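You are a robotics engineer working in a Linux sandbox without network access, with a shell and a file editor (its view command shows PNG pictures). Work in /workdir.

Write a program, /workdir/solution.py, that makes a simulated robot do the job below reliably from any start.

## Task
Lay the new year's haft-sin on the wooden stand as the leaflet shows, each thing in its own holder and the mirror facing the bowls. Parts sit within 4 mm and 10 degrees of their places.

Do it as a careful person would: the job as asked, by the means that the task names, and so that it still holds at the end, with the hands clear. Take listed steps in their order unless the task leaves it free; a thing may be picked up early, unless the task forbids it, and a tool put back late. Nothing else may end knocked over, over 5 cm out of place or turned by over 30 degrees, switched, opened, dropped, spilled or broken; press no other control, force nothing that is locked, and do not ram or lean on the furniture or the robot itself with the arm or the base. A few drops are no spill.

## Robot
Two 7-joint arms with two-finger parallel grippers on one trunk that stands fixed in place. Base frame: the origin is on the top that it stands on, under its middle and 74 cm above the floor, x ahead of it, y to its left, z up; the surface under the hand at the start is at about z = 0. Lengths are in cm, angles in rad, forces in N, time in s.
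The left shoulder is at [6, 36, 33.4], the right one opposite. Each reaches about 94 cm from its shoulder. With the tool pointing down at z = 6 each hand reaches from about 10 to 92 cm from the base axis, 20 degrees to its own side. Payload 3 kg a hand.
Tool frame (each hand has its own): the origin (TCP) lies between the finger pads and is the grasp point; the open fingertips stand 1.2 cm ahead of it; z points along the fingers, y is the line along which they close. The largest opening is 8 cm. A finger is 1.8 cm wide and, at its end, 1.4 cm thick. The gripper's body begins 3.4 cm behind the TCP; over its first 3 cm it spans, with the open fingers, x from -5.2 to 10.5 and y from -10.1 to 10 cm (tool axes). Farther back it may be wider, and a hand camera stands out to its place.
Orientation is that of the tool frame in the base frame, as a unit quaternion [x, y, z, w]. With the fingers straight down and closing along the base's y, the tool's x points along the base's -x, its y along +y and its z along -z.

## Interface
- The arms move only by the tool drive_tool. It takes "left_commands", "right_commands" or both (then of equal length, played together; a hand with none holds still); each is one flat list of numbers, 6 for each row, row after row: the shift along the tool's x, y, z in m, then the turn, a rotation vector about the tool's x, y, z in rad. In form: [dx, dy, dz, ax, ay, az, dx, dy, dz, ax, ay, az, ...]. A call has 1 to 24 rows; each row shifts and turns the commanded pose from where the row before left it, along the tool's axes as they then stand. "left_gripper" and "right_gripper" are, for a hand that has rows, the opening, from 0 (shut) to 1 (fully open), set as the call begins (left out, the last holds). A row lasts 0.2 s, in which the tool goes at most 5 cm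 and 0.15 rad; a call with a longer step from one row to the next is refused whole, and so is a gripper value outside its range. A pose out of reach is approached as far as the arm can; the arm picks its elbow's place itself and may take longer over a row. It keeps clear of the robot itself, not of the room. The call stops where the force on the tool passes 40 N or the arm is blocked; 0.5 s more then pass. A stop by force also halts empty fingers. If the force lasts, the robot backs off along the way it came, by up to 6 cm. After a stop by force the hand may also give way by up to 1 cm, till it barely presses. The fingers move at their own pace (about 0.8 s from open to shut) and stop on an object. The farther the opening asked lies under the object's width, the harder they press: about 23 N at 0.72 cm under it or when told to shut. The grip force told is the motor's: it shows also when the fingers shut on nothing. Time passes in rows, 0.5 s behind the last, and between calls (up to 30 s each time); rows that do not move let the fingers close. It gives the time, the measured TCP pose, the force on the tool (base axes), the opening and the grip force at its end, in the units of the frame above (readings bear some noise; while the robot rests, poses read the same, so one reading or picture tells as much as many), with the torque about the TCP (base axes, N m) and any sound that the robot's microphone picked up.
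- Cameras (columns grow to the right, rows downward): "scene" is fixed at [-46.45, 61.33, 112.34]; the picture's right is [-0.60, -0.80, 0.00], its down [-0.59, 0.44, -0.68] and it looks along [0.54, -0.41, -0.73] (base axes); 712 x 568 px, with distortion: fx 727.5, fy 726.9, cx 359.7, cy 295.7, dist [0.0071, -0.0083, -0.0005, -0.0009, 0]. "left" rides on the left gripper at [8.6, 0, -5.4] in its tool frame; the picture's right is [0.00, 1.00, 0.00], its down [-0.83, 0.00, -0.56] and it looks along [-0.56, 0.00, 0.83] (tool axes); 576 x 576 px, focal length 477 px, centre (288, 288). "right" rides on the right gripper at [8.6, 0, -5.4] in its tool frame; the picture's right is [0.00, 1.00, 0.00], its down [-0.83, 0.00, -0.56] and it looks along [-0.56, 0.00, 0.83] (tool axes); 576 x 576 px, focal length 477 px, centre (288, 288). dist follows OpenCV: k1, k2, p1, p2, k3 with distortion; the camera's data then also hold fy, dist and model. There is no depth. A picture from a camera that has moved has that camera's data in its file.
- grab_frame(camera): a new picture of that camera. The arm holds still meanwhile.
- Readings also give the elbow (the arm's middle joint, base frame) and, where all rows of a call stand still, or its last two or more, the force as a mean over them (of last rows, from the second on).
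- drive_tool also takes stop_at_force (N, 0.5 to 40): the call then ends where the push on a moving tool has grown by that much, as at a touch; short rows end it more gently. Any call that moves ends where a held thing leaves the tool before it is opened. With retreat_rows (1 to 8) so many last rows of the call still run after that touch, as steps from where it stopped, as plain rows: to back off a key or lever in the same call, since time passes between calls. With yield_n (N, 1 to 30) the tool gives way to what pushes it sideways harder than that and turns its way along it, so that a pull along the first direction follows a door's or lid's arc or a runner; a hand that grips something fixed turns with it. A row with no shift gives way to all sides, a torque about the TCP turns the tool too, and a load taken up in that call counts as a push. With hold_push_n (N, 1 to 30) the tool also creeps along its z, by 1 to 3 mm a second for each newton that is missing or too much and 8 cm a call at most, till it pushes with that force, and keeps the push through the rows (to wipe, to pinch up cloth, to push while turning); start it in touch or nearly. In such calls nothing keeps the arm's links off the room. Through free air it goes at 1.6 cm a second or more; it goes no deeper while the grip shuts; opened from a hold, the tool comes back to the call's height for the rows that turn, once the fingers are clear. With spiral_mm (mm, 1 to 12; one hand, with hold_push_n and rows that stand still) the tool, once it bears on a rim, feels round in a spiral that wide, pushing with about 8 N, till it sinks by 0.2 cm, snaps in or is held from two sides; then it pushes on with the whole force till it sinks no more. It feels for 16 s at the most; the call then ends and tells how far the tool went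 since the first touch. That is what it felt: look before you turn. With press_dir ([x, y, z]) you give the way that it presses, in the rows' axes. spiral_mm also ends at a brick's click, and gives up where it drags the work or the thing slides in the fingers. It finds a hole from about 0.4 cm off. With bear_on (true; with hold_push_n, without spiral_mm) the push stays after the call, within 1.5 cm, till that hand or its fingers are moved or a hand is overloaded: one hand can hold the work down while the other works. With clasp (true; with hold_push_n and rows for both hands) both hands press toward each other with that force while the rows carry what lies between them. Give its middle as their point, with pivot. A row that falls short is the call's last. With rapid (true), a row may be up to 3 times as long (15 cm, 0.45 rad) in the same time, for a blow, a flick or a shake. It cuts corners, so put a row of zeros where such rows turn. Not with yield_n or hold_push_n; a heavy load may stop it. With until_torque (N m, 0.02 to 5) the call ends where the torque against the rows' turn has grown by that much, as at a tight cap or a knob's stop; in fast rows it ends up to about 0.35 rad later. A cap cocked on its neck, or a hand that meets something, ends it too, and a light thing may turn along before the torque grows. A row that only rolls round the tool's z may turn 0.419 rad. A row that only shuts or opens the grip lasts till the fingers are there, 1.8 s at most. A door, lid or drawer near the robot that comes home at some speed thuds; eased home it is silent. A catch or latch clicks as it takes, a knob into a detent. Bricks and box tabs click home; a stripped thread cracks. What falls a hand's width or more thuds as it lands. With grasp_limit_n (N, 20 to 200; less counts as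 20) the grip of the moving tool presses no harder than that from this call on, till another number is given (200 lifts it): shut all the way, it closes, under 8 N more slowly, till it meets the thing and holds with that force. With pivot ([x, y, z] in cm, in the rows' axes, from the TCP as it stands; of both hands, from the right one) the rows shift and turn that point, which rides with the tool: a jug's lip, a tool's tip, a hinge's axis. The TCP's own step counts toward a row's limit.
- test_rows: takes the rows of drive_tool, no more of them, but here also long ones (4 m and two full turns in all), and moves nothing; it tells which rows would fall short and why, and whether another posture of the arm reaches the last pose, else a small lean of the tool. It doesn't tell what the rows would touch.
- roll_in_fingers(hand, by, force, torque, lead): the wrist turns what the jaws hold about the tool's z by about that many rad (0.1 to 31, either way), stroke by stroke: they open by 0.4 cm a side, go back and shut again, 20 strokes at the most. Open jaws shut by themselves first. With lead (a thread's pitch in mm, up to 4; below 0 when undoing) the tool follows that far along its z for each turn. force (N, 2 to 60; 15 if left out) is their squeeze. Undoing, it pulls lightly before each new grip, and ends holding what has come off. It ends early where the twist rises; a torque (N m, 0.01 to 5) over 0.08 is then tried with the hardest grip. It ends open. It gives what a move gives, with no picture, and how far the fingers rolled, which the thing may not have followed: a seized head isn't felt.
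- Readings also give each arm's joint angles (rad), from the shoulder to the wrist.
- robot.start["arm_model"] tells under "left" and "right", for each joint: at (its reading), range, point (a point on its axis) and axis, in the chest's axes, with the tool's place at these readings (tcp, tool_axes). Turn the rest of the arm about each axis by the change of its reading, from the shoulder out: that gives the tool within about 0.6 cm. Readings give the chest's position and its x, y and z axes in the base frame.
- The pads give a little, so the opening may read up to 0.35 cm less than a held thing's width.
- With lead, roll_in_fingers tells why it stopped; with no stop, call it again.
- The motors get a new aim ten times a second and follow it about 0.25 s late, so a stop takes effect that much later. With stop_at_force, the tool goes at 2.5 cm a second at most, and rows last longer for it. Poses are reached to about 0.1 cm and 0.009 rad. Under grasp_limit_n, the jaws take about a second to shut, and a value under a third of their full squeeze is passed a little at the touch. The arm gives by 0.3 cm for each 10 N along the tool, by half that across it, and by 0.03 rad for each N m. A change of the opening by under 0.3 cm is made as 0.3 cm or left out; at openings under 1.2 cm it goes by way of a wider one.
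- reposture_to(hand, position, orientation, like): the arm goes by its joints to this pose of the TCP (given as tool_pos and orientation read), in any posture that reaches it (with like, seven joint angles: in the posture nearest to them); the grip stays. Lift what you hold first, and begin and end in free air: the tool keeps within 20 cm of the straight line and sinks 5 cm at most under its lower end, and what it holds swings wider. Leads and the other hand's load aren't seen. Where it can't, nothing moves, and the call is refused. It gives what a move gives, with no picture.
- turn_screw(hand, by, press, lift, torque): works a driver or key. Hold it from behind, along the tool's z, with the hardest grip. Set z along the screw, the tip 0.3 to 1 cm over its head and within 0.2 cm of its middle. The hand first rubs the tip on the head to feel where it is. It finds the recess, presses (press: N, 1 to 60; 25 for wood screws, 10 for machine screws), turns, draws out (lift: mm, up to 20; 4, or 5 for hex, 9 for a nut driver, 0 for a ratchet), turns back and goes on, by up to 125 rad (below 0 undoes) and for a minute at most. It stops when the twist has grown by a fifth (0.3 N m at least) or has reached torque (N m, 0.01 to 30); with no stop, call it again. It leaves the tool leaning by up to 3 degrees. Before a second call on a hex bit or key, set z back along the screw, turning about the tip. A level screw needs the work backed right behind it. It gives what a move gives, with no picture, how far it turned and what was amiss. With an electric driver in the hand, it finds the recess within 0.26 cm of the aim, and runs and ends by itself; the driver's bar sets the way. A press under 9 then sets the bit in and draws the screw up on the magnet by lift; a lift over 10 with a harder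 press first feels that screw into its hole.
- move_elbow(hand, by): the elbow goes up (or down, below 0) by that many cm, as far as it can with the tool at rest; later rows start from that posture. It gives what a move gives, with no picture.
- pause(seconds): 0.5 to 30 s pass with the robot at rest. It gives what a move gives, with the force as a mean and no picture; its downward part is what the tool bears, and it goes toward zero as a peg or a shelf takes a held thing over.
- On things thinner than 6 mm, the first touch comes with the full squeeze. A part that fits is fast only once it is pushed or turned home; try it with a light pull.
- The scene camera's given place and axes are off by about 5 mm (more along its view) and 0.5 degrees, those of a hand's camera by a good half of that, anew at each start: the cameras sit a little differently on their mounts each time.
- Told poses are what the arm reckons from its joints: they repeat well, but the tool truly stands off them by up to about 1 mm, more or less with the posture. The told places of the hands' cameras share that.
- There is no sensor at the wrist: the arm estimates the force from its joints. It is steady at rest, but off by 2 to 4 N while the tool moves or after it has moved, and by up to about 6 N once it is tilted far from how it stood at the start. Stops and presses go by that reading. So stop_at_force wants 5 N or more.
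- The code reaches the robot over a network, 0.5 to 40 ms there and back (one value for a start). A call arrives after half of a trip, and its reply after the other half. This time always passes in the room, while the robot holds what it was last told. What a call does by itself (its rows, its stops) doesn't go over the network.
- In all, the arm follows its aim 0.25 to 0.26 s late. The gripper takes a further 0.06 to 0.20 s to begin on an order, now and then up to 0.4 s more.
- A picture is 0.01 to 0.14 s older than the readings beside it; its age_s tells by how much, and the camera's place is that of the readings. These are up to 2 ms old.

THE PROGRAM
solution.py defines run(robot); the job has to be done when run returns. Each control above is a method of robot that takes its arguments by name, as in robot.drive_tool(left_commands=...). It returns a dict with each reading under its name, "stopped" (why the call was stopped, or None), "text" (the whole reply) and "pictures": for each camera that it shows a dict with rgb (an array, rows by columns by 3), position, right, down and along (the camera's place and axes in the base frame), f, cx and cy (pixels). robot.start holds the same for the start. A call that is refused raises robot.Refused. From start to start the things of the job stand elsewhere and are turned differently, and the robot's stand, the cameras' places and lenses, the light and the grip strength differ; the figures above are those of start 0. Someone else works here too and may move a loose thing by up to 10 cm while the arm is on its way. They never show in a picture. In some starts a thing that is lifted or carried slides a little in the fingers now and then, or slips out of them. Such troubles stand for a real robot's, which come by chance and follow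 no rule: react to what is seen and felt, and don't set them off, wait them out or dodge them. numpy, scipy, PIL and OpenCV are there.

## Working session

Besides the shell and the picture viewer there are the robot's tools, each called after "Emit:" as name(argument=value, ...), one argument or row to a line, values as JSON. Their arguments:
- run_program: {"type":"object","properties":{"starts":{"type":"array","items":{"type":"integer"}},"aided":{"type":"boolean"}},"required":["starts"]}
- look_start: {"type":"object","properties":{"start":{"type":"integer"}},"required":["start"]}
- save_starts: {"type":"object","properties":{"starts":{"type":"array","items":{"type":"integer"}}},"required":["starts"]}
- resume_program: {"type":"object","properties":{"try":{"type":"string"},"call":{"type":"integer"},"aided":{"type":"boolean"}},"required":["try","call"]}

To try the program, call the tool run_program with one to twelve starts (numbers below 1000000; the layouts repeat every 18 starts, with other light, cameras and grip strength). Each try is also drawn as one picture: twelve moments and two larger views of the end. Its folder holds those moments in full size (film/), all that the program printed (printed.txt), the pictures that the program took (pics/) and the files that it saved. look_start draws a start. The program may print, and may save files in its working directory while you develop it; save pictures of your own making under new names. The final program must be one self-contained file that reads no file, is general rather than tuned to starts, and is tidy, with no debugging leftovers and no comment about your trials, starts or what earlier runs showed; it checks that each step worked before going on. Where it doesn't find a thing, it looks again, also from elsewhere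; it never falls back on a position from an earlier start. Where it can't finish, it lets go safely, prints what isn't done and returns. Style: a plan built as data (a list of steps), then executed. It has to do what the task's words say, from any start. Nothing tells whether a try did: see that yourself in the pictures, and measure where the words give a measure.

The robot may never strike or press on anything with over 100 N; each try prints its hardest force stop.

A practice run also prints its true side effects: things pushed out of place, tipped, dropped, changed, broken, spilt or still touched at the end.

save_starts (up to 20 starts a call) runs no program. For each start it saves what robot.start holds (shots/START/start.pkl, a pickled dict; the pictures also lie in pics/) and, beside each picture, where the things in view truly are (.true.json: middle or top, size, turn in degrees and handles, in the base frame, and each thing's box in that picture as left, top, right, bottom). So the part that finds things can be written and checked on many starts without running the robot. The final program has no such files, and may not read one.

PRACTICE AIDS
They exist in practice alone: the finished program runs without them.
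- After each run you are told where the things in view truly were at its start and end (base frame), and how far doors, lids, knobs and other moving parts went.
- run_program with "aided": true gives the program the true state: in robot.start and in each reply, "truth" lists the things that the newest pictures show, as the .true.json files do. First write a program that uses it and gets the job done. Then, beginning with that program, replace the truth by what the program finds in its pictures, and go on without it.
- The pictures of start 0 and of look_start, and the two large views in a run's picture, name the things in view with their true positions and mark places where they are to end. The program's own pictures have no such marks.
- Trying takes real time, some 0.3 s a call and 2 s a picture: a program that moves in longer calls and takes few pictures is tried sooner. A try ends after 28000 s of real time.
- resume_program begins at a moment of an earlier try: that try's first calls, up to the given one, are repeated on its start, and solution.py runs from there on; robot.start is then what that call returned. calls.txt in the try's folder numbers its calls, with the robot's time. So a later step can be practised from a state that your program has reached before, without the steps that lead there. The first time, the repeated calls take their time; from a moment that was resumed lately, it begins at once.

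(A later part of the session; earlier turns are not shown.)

View /workdir/runs/007_start4/film.png

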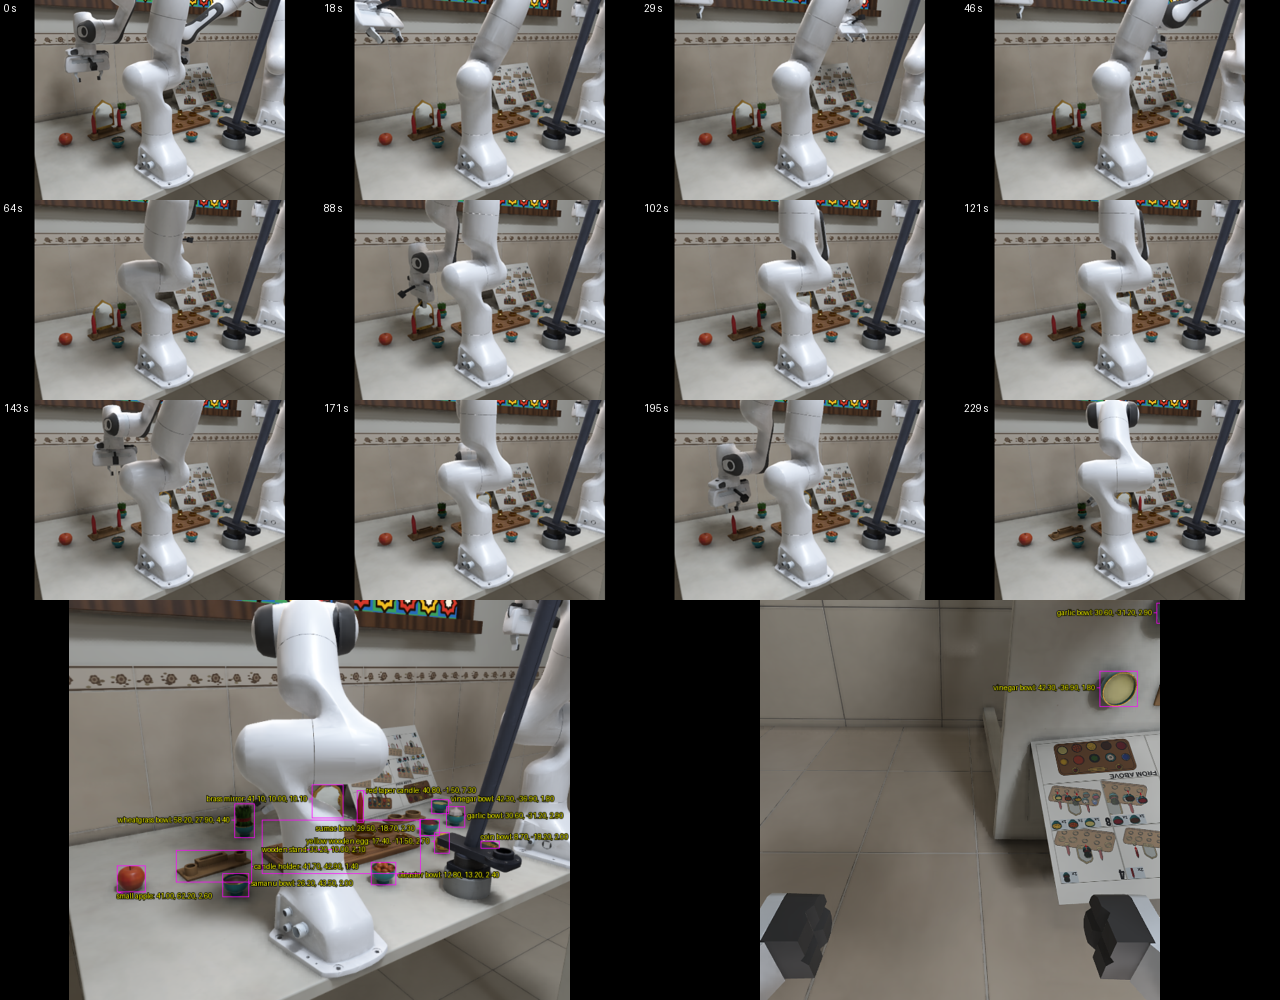

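```bash
cd /workdir && ls dev runs && wc -l dev/p*.py
```

```text
dev:
__pycache__
a.png
b.png
ba1.npy
ba1.py
ba2.py
ba3.py
base.py
build.sh
devlib.py
dump.py
fx.pkl
hs.py
kin.py
lay.pkl
leaf.py
m0.png
m1.png
m2.png
mont.py
o1.txt
o2.txt
p1_shapes.py
p2_arm.py
p3_sight.py
p4_find.py
p5_route.py
p6_job.py
rect.py
shapefit.py
sheet.py
t1.py
t_back.py
t_cal.py
t_cal2.py
t_col.py
t_col2.py
t_comp.py
t_false.py
t_find.py
t_fing.py
t_leaf.py
t_plan.py
t_rim.py
t_show.py
t_why.py
tracer.py
vis.py

runs:
002_start1
003_start12
004_start12
005_start12
006_start18
006_start19
006_start20
006_start21
006_start22
006_start23
006_start24
006_start25
006_start26
006_start27
006_start28
006_start29
007_start4
  350 dev/p1_shapes.py
  251 dev/p2_arm.py
  200 dev/p3_sight.py
  109 dev/p4_find.py
  149 dev/p5_route.py
  310 dev/p6_job.py
 1369 total
```

```bash
cd /workdir/dev && cat p1_shapes.py p2_arm.py
```

```text
"""Lay the haft-sin on its wooden stand, step by step as the leaflet shows.

The hand cameras find everything and are calibrated on the stand's rings. For each thing a
planner picks the arm and the slant of the hand that keep clear of the rest. The thing is
measured again before the grasp, in the fingers over its holder, and after it is let go.

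Lengths are in cm and angles in rad; poses are 4 x 4 matrices in the base frame.
"""
from dataclasses import dataclass, field, replace

import cv2
import numpy as np
from scipy.spatial.transform import Rotation

# ------------------------------------------------------------------------------ the plan

PLAN = [
    {"step": 2, "thing": "mirror", "holder": "slot"},
    {"step": 3, "thing": "candle", "holder": "left socket"},
    {"step": 3, "thing": "candle", "holder": "right socket"},
    {"step": 4, "thing": "wheatgrass", "holder": "back middle ring"},
    {"step": 5, "thing": "apple", "holder": "back right ring"},
    {"step": 5, "thing": "garlic", "holder": "back left ring"},
    {"step": 6, "thing": "yellow egg", "holder": "right cup"},
    {"step": 6, "thing": "blue egg", "holder": "left cup"},
    {"step": 7, "thing": "samanu", "holder": "second front ring"},
    {"step": 7, "thing": "sumac", "holder": "first front ring"},
    {"step": 8, "thing": "vinegar", "holder": "fifth front ring"},
    {"step": 8, "thing": "oleaster", "holder": "fourth front ring"},
    {"step": 8, "thing": "coins", "holder": "third front ring"},
]

# ------------------------------------------------------------------------------ geometry

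UP = np.array([0.0, 0.0, 1.0])
DEG = np.pi / 180


def pose(place=(0, 0, 0), turn=(0, 0, 0)):
    """The pose with this origin, turned by a rotation vector."""
    out = np.eye(4)
    out[:3, :3] = cv2.Rodrigues(np.array(turn, float))[0]
    out[:3, 3] = place
    return out


def moved(frame, points):
    """Points of one frame, or of a stack of frames, in the frame above."""
    return points @ np.swapaxes(frame[..., :3, :3], -1, -2) + frame[..., None, :3, 3]


def shifted(frame, by):
    out = frame.copy()
    out[..., :3, 3] += by
    return out


def heading(frame):
    return np.arctan2(frame[1, 0], frame[0, 0])


def tilt(frame):
    return np.arccos(np.clip(frame[2, 2], -1, 1))


def wrapped(angle):
    return (angle + np.pi) % (2 * np.pi) - np.pi


def turn_between(a, b):
    """The rotation vector, in the axes of pose a, that takes it to pose b."""
    return Rotation.from_matrix(a[:3, :3].T @ b[:3, :3]).as_rotvec()


def tool_pose(stance):
    """Tool poses with level jaws for stances (x, y, z, yaw, lean).

    At no lean the fingers point down; a lean over zero lowers the camera's side.
    """
    stance = np.asarray(stance, float)
    cy, sy = np.cos(stance[..., 3]), np.sin(stance[..., 3])
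    cl, sl = np.cos(stance[..., 4]), np.sin(stance[..., 4])
    out = np.zeros(stance.shape[:-1] + (4, 4))
    out[..., :3, 0] = np.stack([-cl * cy, -cl * sy, -sl], -1)
    out[..., :3, 1] = np.stack([-sy, cy, 0 * cy], -1)
    out[..., :3, 2] = np.stack([sl * cy, sl * sy, -cl], -1)
    out[..., :3, 3] = stance[..., :3]
    out[..., 3, 3] = 1
    return out


def grid(xs, ys, zs):
    return np.stack(np.meshgrid(xs, ys, zs, indexing="ij"), -1).reshape(-1, 3).astype(float)


def circle(radius, z, centre=(0, 0), count=48):
    angle = np.linspace(0, 2 * np.pi, count, endpoint=False)
    return np.c_[centre[0] + radius * np.cos(angle), centre[1] + radius * np.sin(angle),
                 np.full(count, z)]


def lathe(profile, count=48):
    """Points on a turned shape, from its (radius, height) profile."""
    return np.vstack([circle(radius, z, count=count) for radius, z in profile])


@dataclass
class Solid:
    """A box or a cylinder about its z axis, given by half sizes, grown by a rounding."""
    frame: np.ndarray
    half: tuple
    round: bool = False
    grown: float = 0.0

    def at(self, frame):
        return Solid(frame @ self.frame, self.half, self.round, self.grown)

    def distance(self, points):
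        local = np.abs((points - self.frame[:3, 3]) @ self.frame[:3, :3])
        if self.round:
            local = np.stack([np.hypot(local[..., 0], local[..., 1]), local[..., 2]], -1)
        out = local - self.half
        outside = np.sqrt(np.square(np.maximum(out, 0)).sum(-1))
        return outside + np.minimum(out.max(-1), 0) - self.grown


def box(x, y, z):
    spans = np.array([x, y, z], float)
    return Solid(pose(spans.mean(1)), tuple(np.ptp(spans, axis=1) / 2))


def post(radius, z, centre=(0, 0)):
    return Solid(pose((*centre, np.mean(z))), (radius, (z[1] - z[0]) / 2), round=True)


def ball(centre, radius):
    return Solid(pose(centre), (0, 0, 0), grown=radius)


def clearance(points, solids, radii=0.0, enough=6.0):
    """The least distance from the solids for each set of points (..., n, 3)."""
    least = np.full(points.shape[:-2], enough)
    low, high = points.reshape(-1, 3).min(0, initial=1e3), points.reshape(-1, 3).max(0, initial=-1e3)
    middle, reach = (low + high) / 2, np.linalg.norm(high - low) / 2 + np.max(radii) + enough
    for solid in solids:
        if solid.distance(middle) < reach:
            least = np.minimum(least, (solid.distance(points) - radii).min(-1))
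    return least


# ------------------------------------------------------------------------------ the things

@dataclass
class Holder:
    """A holder in the stand's frame: x towards the mirror's edge, y to the left."""
    x: float
    y: float
    top: float
    outer: float = 1.96
    inner: float = 1.68


STAND_TOP = 2.0
HOLDERS = {
    "slot": Holder(8.0, 0.0, 3.6, outer=0, inner=0),
    "left socket": Holder(7.6, 11.5, 4.2, 1.36, 1.0),
    "right socket": Holder(7.6, -11.5, 4.2, 1.36, 1.0),
    "left cup": Holder(1.8, 16.5, 3.2, 2.36, 1.92),
    "back left ring": Holder(1.3, 8.5, 2.6),
    "back middle ring": Holder(1.0, 0.0, 2.6),
    "back right ring": Holder(1.3, -8.5, 2.8, 2.96, 2.53),
    "right cup": Holder(1.8, -16.5, 3.2, 2.36, 1.92),
    "first front ring": Holder(-5.7, 16.0, 2.6),
    "second front ring": Holder(-6.4, 8.0, 2.6),
    "third front ring": Holder(-6.8, 0.0, 2.6),
    "fourth front ring": Holder(-6.4, -8.0, 2.6),
    "fifth front ring": Holder(-5.7, -16.0, 2.6),
}


def holder_outlines(holder):
    if holder.outer:
        return [circle(r, holder.top, (holder.x, holder.y)) for r in (holder.outer, holder.inner)]
    return [grid([holder.x - a, holder.x + a], [-b, b], [holder.top])
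            for a, b in ((1.15, 3.83), (0.45, 3.03))]


def holder_solid(holder):
    if holder.outer:
        return post(holder.outer, (0, holder.top), (holder.x, holder.y))
    return box((holder.x - 1.2, holder.x + 1.2), (-3.9, 3.9), (0, holder.top))


COLOURS = {                        # hue and its leeway (degrees), saturation, brightness (logs)
    "wine": (-16, 10, (0.45, 0.98), (-2.0, -0.2)),
    "red": (-3, 7, (0.7, 1.5), (-2.0, 0.0)),
    "scarlet": (22, 15, (0.45, 1.1), (-1.6, 0.2)),
    "rust": (37, 16, (0.42, 1.2), (-2.2, 0.0)),
    "brown": (20, 30, (0.1, 0.5), (-2.4, -0.5)),
    "plum": (0, 22, (0.1, 0.35), (-2.0, -0.5)),
    "wood": (45, 18, (0.17, 0.62), (-1.9, 0.2)),
    "brass": (66, 16, (0.45, 1.1), (-1.8, 0.6)),
    "gold": (80, 13, (0.55, 1.6), (-1.6, 0.6)),
    "straw": (88, 14, (0.17, 0.52), (-0.7, 0.6)),
    "green": (123, 17, (0.4, 1.2), (-2.6, -0.4)),
    "dark": (0, 180, (0.0, 1.5), (-3.5, -0.55)),
    "ivory": (0, 180, (0.0, 0.14), (-0.45, 1.0)),
    "blue": (-117, 14, (0.3, 1.1), (-1.6, 0.2)),
    "pale": (0, 180, (0.0, 0.14), (-0.75, 1.0)),
}


@dataclass
class Kind:
    """What is known of a kind of thing, in its own frame with the origin under its foot."""
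    outlines: list                 # convex point sets whose outlines show as edges
    solids: list                   # what the hand has to keep clear of
    marks: dict                    # for each colour, points that show it
    rough: tuple = (0.0, 1.0)      # how much the brightness may change from mark to mark
    vivid: float = 2.2             # how much more a change of hue counts as an edge than a shadow
    heap: list = ()                # convex point sets that hide some of the outlines
    grip: float = 0.0              # height at which the jaws take it; 0 if it isn't to be moved
    width: float = 0.0             # its width there
    short: float = 0.0             # how far the TCP stays behind that point
    slide: tuple = (0.3, 0.05, 0.2, 0, 0, 0)     # how far it may come to sit off in the jaws
    leeway: float = 0.15           # how far it may be off and still go into its holder
    leans: tuple = (0, -12, -24, -36, -48)     # leans of the hand worth trying, in degrees
    round: bool = True             # whether it is the same from all sides
    count: int = 1
    floor: float = 0.0             # the height of its top, if other things may stand on it
    hull: np.ndarray = field(init=False)

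    def __post_init__(self):
        self.hull = np.vstack([*self.outlines, *self.heap])


BOWL = [(1.7, 1.0), (2.35, 1.5), (2.68, 2.1), (2.78, 2.8), (2.8, 3.55)]
EGG = [(0.9, 0.0), (1.3, 0.3), (1.7, 0.8), (2.02, 1.5), (2.1, 2.3), (2.0, 3.2), (1.75, 4.0),
       (1.3, 4.7), (0.7, 5.2), (0.2, 5.45)]
APPLE = [(1.0, 0.0), (1.7, 0.3), (2.15, 0.8), (2.6, 1.6), (2.78, 2.6), (2.68, 3.5), (2.45, 4.3),
         (1.8, 4.9), (1.0, 5.15)]
CANDLE = [(0.88, 0.0), (0.88, 8.6), (0.27, 11.0)]
MIRROR = [(5.2, 2.3), (5.2, 11.35), (4.05, 13.6), (1.6, 15.3), (0.0, 16.6)]
MIRROR_FRAME = np.array([(0, side * y, z) for side in (1, -1) for y, z in (
    (4.9, 4), (4.9, 6), (4.9, 8), (4.9, 10), (4.6, 12), (3.7, 13.3), (2.4, 14.3), (1.2, 15.2))])
LEAFLET_FACE = pose(turn=(0, 28 * DEG, 0))


def disc(radius, z):
    return np.vstack([circle(radius * part, z, count=count)
                      for part, count in ((0.3, 6), (0.65, 12), (1.0, 18))])


def printed(ys, zs):
    return moved(LEAFLET_FACE, grid([0], ys, zs))


def bowl(marks, heap, **more):
    return Kind([lathe(BOWL), circle(2.8, 3.52), circle(2.59, 3.58)],
                [post(2.8, (0, 3.6)), post(heap[0][0], (0, heap[-1][1]))], marks,
                heap=[lathe(heap, 12)], **{"grip": 3.4, "width": 5.6, "slide": (0.3, 0.1, 0.2, 0.02, 0.06, 0), **more})


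def egg(colour, **more):
    return Kind([lathe(EGG)], [post(2.15, (0, 4.3)), post(1.5, (0, 5.5))], {colour: disc(1.2, 4.2)},
                grip=2.9, width=4.3, **more)


KINDS = {
    "sumac": bowl({"wine": disc(2.0, 3.7)}, [(1.9, 3.7), (0.5, 4.5)]),
    "samanu": bowl({"brown": disc(2.0, 3.5)}, [(1.9, 3.5), (0.5, 3.9)]),
    "coins": bowl({"gold": disc(2.0, 3.7)}, [(1.9, 3.6), (1.0, 4.1)], rough=(0.09, 1)),
    "oleaster": bowl({"rust": disc(2.0, 3.8)}, [(2.0, 3.9), (1.0, 4.7)], rough=(0.17, 1)),
    "vinegar": bowl({"straw": disc(2.0, 3.1)}, [(1.5, 3.1), (1.5, 3.2)], rough=(0, 0.1)),
    "garlic": bowl({"ivory": disc(1.5, 4.2), "dark": circle(2.35, 3.5, count=24)},
                   [(1.9, 3.9), (0.3, 5.7)]),
    "wheatgrass": bowl({"green": disc(1.9, 8.0)}, [(2.1, 4.2), (2.4, 8.8)],
                       grip=3.2, short=0.5, leans=(-62, -58)),
    "yellow egg": egg("gold", rough=(0, 0.17)),
    "blue egg": egg("blue"),
    "apple": Kind([lathe(APPLE)], [post(2.85, (0, 4.4)), post(2.0, (0, 5.2))],
                  {"scarlet": disc(2.2, 3.2)}, rough=(0, 0.17), grip=3.1, width=5.7),
    "candle": Kind([lathe(CANDLE, 24)], [post(0.9, (0, 9.5)), post(0.5, (0, 11))],
                   {"red": lathe([(0.5, z) for z in (4, 6, 8, 10)], 6)},
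                   grip=8.0, width=1.8, slide=(0.1, 0.05, 0.15, 0.02, 0.05, 0), leeway=0.1, count=2),
    "mirror": Kind([np.array([(x, side * y, z) for y, z in MIRROR for side in (1, -1)
                              for x in (0.4, -0.4)])],
                   [box((-0.4, 0.4), (-y, y), (0, z)) for y, z in ((5.2, 12.5), (4, 14.7), (2, 16.6))],
                   {"brass": MIRROR_FRAME + 0.8 * UP},
                   grip=14.2, width=0.8, slide=(0.2, 0.05, 0.15, 0.015, 0.02, 0.02), leeway=0.06,
                   round=False, leans=(0, -12)),
    "stand": Kind([points for holder in HOLDERS.values() for points in holder_outlines(holder)],
                  [box((-10.2, 10.2), (-20.5, 20.5), (0, STAND_TOP))]
                  + [holder_solid(holder) for holder in HOLDERS.values()],
                  {"wood": grid([-9, -2.5, 4.5, 9], np.linspace(-18, 18, 10), [STAND_TOP]),
                   "pale": np.vstack([grid([-12, 12], np.linspace(-18, 18, 7), [0]),
                                      grid(np.linspace(-8, 8, 5), [-22.5, 22.5], [0])])},
                  vivid=1.0, round=False, floor=STAND_TOP),
    "leaflet": Kind([printed([-21, 21], [0.6, 31]), printed([-20, 20], [10.2, 19]),
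                     printed([-16.8, -3.3], [1.7, 8.6])],
                    [box((0.53 * z - 2.3, 20), (-21.5, 21.5), (0, z)) for z in range(3, 28, 3)],
                    {"wood": np.vstack([printed([-17.5, -12.5, -7.5, 3, 7, 13, 17], [12, 21]),
                                        printed([-16, -13, -10, -7, -4], [7.3]),
                                        printed([-14, -11, -8, -6, 7, 9], [2.5])]),
                     "pale": np.vstack([printed([-18.5, -1.5, 2.5, 18], [2.5, 7.3]),
                                        printed([2, 8, 12, 18], [25.5]), printed([-9, 1, 11], [16])])},
                    vivid=1.0, round=False),
    "rack": Kind([grid([-3.5, 3.5], [-8.5, 8.5], [0, 0.8])], [box((-3.5, 3.5), (-8.5, 8.5), (0, 2.8))],
                 {"wood": grid([-2.8, -0.5, 2.8], np.linspace(-7.8, 7.8, 8), [0.8]),
                  "red": grid([-1.3], [-6.5, 6.5], [5, 7, 9]), "brass": MIRROR_FRAME + (1.8, 0, 0.8)},
                 round=False, floor=0.8),
    "egg rest": Kind([grid([-3, 3], [-7, 7], [0, 0.6])]
                     + [circle(radius, 1.9, (0, y)) for radius in (2.5, 1.95) for y in (-3.8, 3.8)],
                     [box((-3, 3), (-7, 7), (0, 1.9))],
                     {"wood": grid([-2.3, 2.3], np.linspace(-6.3, 6.3, 7), [0.6]),
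                      "pale": np.vstack([grid([-4.5, 4.5], [-5, 0, 5], [0]),
                                         grid([-1.5, 1.5], [-8.5, 8.5], [0])])},
                     round=False, floor=0.6),
}

TABLE = box((-200, 200), (-200, 200), (-50, 0))
ROOM = [TABLE,
        box((77.5, 200), (-200, 200), (-50, 200)),      # the wall behind the table
        box((72, 200), (-200, 200), (42, 200)),         # its window ledge
        post(2.5, (0, 130)), post(5.5, (0, 7)), box((-10, 7.6), (-3, 3), (0, 12))]   # camera mast


@dataclass(eq=False)
class Thing:
    name: str
    frame: np.ndarray
    quality: float = 0.0           # how well the picture that placed it agreed
    holder: str = None             # the holder that it has been put in

    @property
    def kind(self):
        return KINDS[self.name]

    @property
    def place(self):
        return self.frame[:3, 3]

    def solids(self):
        return [solid.at(self.frame) for solid in self.kind.solids]


class Trouble(Exception):
    """A step did not go as it should."""


# ------------------------------------------------------------------------------ the arms

CAMERA_AT = np.array([8.6, 0.0, -5.45])
CAMERA_ALONG = np.array([-0.562, 0.0, 0.827])
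HAND_BODY = np.vstack([
    grid([-1.9, 1.9], np.linspace(-10, 10, 15), [-3.5, -5.7, -8, -10.2]),
    grid([0], np.linspace(-10.1, 10.1, 15), [-3.4]), grid([0], [-10.1, 10.1], [-5.7, -8, -10.2]),
    grid([-5.2, -2.8], [-1.6, 0, 1.6], [-4.4, -6.3, -8.2]),
    *[grid([x], [-1.4, 1.4], [z]) for x, z in ((7.6, -6.3), (9.8, -4.8), (11.3, -7.1), (9.1, -8.6))],
    grid([4, 6], [0], [-7.6]), circle(4.4, -11, count=10), circle(4.4, -14.5, count=10),
    grid([-3, 3], [-9, -6, 6, 9], [-11, -14.5])])
LINK_RADII = np.array([6.5, 6.5, 6.2, 6.2, 6.2, 6.0, 6.0, 6.2, 6.0, 5.2, 3.5, 6.0, 5.5, 4.6, 5.0, 5.0])
FOREARM = slice(7, None)           # the balls of LINK_RADII that could meet the arm's own foot
JOINT_MARGIN = 0.06


def finger_points(gap):
    """Points round both fingers in the tool's frame at this opening."""
    cuts = [grid([-half, half], gap / 2 + np.array([inner, outer]), [z])
            for z, half, inner, outer in ((1.2, 0.9, 0, 1.35), (0.2, 0.9, 0, 1.5), (-0.8, 0.9, 0, 1.7),
                                          (-2.0, 1.05, 0.6, 2.5), (-3.2, 1.05, 0.6, 2.65))]
    one = np.vstack(cuts)
    return np.vstack([one, one * (1, -1, 1)])


def hand_points(gap):
    return np.vstack([HAND_BODY, finger_points(gap)])


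class Chain:
    """Kinematics of one arm, for many postures at once."""

    def __init__(self, start, side):
        model = start["arm_model"][side]
        axes, origin = np.array(start["chest axes"]).T, np.array(start["chest position"])
        self.zero, self.limits = np.array(model["at"]), np.array(model["range"])
        self.points = np.array(model["point"]) @ axes.T + origin
        self.axes = np.array(model["axis"]) @ axes.T
        self.axes /= np.linalg.norm(self.axes, axis=1, keepdims=True)
        self.cross = np.array([np.cross(np.eye(3), axis) for axis in self.axes])
        self.tool = pose(axes @ model["tcp"] + origin,
                         Rotation.from_matrix(axes @ np.array(model["tool_axes"]).T).as_rotvec())
        self.shoulder = self.points[0]
        foot = self.shoulder[:2]
        self.foot = [post(7.5, (0, 14), foot), post(6.2, (0, self.shoulder[2]), foot),
                     box(foot[0] + np.array([-16, 2]), foot[1] + np.array([-9.5, 9.5]), (0, 9))]

    def forward(self, q):
        """The tool's poses, and each joint's point and axis."""
        frame = np.tile(np.eye(4), (len(q), 1, 1))
        points, axes = np.empty((2, len(q), 7, 3))
        for i, (point, axis, cross) in enumerate(zip(self.points, self.axes, self.cross)):
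            points[:, i] = frame[:, :3, :3] @ point + frame[:, :3, 3]
            axes[:, i] = frame[:, :3, :3] @ axis
            angle = (q[:, i] - self.zero[i])[:, None, None]
            joint = np.tile(np.eye(4), (len(q), 1, 1))
            joint[:, :3, :3] += np.sin(angle) * cross + (1 - np.cos(angle)) * (cross @ cross)
            joint[:, :3, 3] = point - joint[:, :3, :3] @ point
            frame = frame @ joint
        return frame @ self.tool, points, axes

    def balls(self, q):
        """The tool's poses and the centres of the balls (LINK_RADII) that cover the links."""
        tool, points, axes = self.forward(q)
        shoulder, upper, elbow, wrist, last = (points[:, i] for i in (1, 2, 3, 5, 6))
        back = axes[:, 4] * np.sign((axes[:, 4] * (elbow - wrist)).sum(1, keepdims=True))
        side, ahead = axes[:, 5] * np.sign(self.shoulder[1]), tool[:, :3, 2]
        centres = [shoulder + 7 * axes[:, 1], shoulder - 7 * axes[:, 1],
                   *[shoulder + part * (upper - shoulder) for part in (0.35, 0.55, 0.75)],
                   elbow + 5.5 * axes[:, 3], elbow - 5.5 * axes[:, 3],
                   wrist + 30 * back, wrist + 22 * back, wrist + 16 * back + 5 * side,
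                   wrist + 9 * back + 9 * side, wrist + 7 * side, wrist,
                   last - 5 * ahead, last - 10.7 * ahead, last - 14.5 * ahead]
        return tool, np.stack(centres, 1)

    def strain(self, q):
        """Grows steeply as joints near their limits, and mildly as the elbow swings out."""
        share = (q - self.limits.mean(1)) / (np.ptp(self.limits, axis=1) / 2)
        return (share ** 10).sum(-1) + 0.15 * q[..., 2] ** 2

    def step(self, q, target, relax=0.0):
        """One least step of the joints towards the targets; gives it and the miss before it."""
        tool, points, axes = self.forward(q)
        twist = Rotation.from_matrix(target[:, :3, :3] @ np.swapaxes(tool[:, :3, :3], 1, 2))
        miss = np.c_[(target[:, :3, 3] - tool[:, :3, 3]) / 40, twist.as_rotvec()]
        jacobian = np.concatenate([np.cross(axes, tool[:, None, :3, 3] - points) / 40, axes], 2)
        low, high = self.limits[:, 0] + JOINT_MARGIN, self.limits[:, 1] - JOINT_MARGIN
        share = (q - self.limits.mean(1)) / (np.ptp(self.limits, axis=1) / 2)
        wish = -relax * (3 * share ** 9 + 0.3 * q * np.eye(7)[2])
        free = np.ones_like(q)
        for _ in range(2):
            usable = jacobian * free[..., None]
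            gram = np.swapaxes(usable, 1, 2) @ usable + 1e-3 * np.eye(6)
            left = miss - (wish[:, None] @ usable)[:, 0]
            change = wish * free + (usable @ np.linalg.solve(gram, left[..., None]))[..., 0]
            free = free * np.where((q + change < low) | (q + change > high), 0.05, 1)
        change /= np.maximum(1, np.abs(change).max(1, keepdims=True) / 0.5)
        return np.clip(q + change, low, high), 40 * np.linalg.norm(miss, axis=1)

    def postures(self, targets):
        """Easy postures that reach the targets: their target's index, and their joints."""
        toward = targets[:, :2, 3] - self.shoulder[:2]
        swing = np.arctan2(toward[:, 1], toward[:, 0]) * self.axes[0, 2]
        seeds = np.array([(0, 0, 0, 2.2, roll, 1.0, twist)
                          for roll in (0, 1.5, -1.5) for twist in (-2.4, 0.8)])
        q = (seeds + swing[:, None, None] * np.eye(7)[0]).reshape(-1, 7)
        index = np.repeat(np.arange(len(targets)), len(seeds))
        for relax in [0.0] * 6 + [0.25] * 16 + [0.0] * 5:
            q, miss = self.step(q, targets[index], relax)
        kept = []
        for i in np.argsort(self.strain(q)):
            first = index[i] * len(seeds)
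            twins = (k for k in kept if first <= k < first + len(seeds))
            if miss[i] < 0.1 and all(np.abs(q[i] - q[k]).max() > 0.8 for k in twins):
                kept.append(i)
        return index[kept], q[kept]

    def follow(self, q, paths):
        """The joints along paths (n, steps, 4, 4) of the tool, and whether they keep to them."""
        along, kept = [], np.ones(len(q), bool)
        for targets in np.swapaxes(paths, 0, 1):
            before = q
            for _ in range(4):
                q, miss = self.step(q, targets)
            kept &= (miss < 0.3) & (np.abs(q - before).max(1) < 1.0)
            along.append(q)
        return np.stack(along, 1), kept

    def link_clearance(self, q, solids):
        """How far the links keep from the solids, and the forearm and hand from the arm's foot."""
        tool, centres = self.balls(q.reshape(-1, 7))
        least = np.minimum(clearance(centres, solids, LINK_RADII),
                           clearance(centres[:, FOREARM], self.foot, LINK_RADII[FOREARM]))
        hand = moved(tool, HAND_BODY[::3])
        to_links = np.linalg.norm(hand[:, :, None] - centres[:, None, :5], axis=3) - LINK_RADII[:5]
        least = np.minimum(least, np.minimum(to_links.min((1, 2)), clearance(hand, self.foot)))
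        return least.reshape(q.shape[:-1])

    def solids(self, q):
        """The whole arm in this posture, as something for the other arm to keep clear of."""
        tool, centres = self.balls(q[None])
        hand = box((-5.5, 11.5), (-10.2, 10.2), (-15, 1.2)).at(tool[0])
        return self.foot + [hand] + [ball(*one) for one in zip(centres[0], LINK_RADII)]


class Arm:
    """One arm of the robot: its readings and its moves."""

    def __init__(self, robot, readings, side):
        self.robot, self.readings, self.side = robot, readings, side
        self.sign = 1 if side == "left" else -1
        self.chain = Chain(robot.start, side)
        self.camera_fix, self.white = np.eye(4), np.full(3, np.log(180), np.float32)
        self.camera_mount = np.linalg.inv(self.tool) @ camera_frame(robot.start["pictures"][side])
        self.parked = np.array([-0.75, -0.45, 0, 2.0, 0, 1.6, -0.75])

    @property
    def tool(self):
        turn = Rotation.from_quat(self.readings[self.side + "_orientation"]).as_rotvec()
        return pose(self.readings[self.side + "_tool_pos"], turn)

    @property
    def joints(self):
        return np.array(self.readings[self.side + "_joint angles"])

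    @property
    def gap(self):
        return self.readings[self.side + "_finger_gap"]

    def call(self, control, **arguments):
        reply = getattr(self.robot, control)(**arguments)
        self.readings.update(reply)
        return reply

    def rows(self, path, stride, swing):
        """Rows that take the tool through the poses, each no longer than stride and swing."""
        rows, at = [], self.tool
        for target in path:
            shift, turn = target[:3, 3] - at[:3, 3], turn_between(at, target)
            count = int(max(np.linalg.norm(shift) / stride, np.linalg.norm(turn) / swing)) + 1
            for _ in range(count):
                rows.append([*(shift / count @ at[:3, :3] / 100), *(turn / count)])
                at = shifted(at @ pose(turn=turn / count), shift / count)
        return np.array(rows)

    def drive(self, path, stride=4.0, swing=0.13, gap=None, **options):
        """Move the tool through the poses; gives the reason if the robot stopped on the way."""
        rows = self.rows(path, stride, swing)
        if gap is not None:
            options[self.side + "_gripper"] = min(gap / 8, 1.0)
        for part in np.array_split(rows, -(-len(rows) // 24)):
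            reply = self.call("drive_tool", **{self.side + "_commands": part.ravel().tolist()}, **options)
            if reply["stopped"]:
                return reply["stopped"]
        return None

    def move(self, path, **options):
        """Move through free air; anything but arriving is trouble."""
        stopped = self.drive(path, **options)
        miss = np.linalg.norm(path[-1][:3, 3] - self.tool[:3, 3])
        if stopped or miss > 0.6:
            raise Trouble(f"the {self.side} hand did not arrive: {stopped or f'{miss:.1f} cm short'}")

    def can_follow(self, path):
        """Ask the robot whether its own joints would keep to the path."""
        rows = self.rows(path, stride=100, swing=2)
        reply = self.robot.test_rows(**{self.side + "_commands": rows.ravel().tolist()})
        return "fall short" not in reply["text"]

    def set_gap(self, gap):
        self.call("drive_tool", **{self.side + "_commands": [0.0] * 6,
                                   self.side + "_gripper": float(np.clip(gap / 8, 0, 1))})

    def swing(self, postures):
        """Go by the joints through the postures, in legs that are nearly straight."""
        postures = np.vstack([self.joints, postures])
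        places = self.chain.forward(postures)[0][:, :3, 3]

        def straight(first, last):
            return all(np.abs(values[first:last + 1] - np.linspace(values[first], values[last], last - first + 1)
                              ).max() < most for values, most in ((places, 9.0), (postures, 0.1)))

        first = 0
        while first < len(postures) - 1:
            first = max(last for last in range(first + 1, len(postures)) if straight(first, last))
            self.reposture(postures[first])

    def reposture(self, q):
        tool = self.chain.forward(q[None])[0][0]
        try:
            reply = self.call("reposture_to", hand=self.side, position=tool[:3, 3].tolist(),
                              orientation=Rotation.from_matrix(tool[:3, :3]).as_quat().tolist(),
                              like=q.tolist())
        except self.robot.Refused as refusal:
            raise Trouble(f"the {self.side} arm refused a posture: {refusal}") from None
        if reply["stopped"]:
            raise Trouble(f"the {self.side} arm was stopped: {reply['stopped']}")


def camera_frame(picture):
    out = pose(picture["position"])
    out[:3, :3] = np.array([picture["right"], picture["down"], picture["along"]]).T
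    return out


def viewpoint(target, distance, yaw, lean):
    """The tool pose at which its camera looks at the target from this far."""
    tool = tool_pose([0, 0, 0, yaw, lean])
    return shifted(tool, np.array(target) - tool[:3, :3] @ (CAMERA_AT + distance * CAMERA_ALONG))
```

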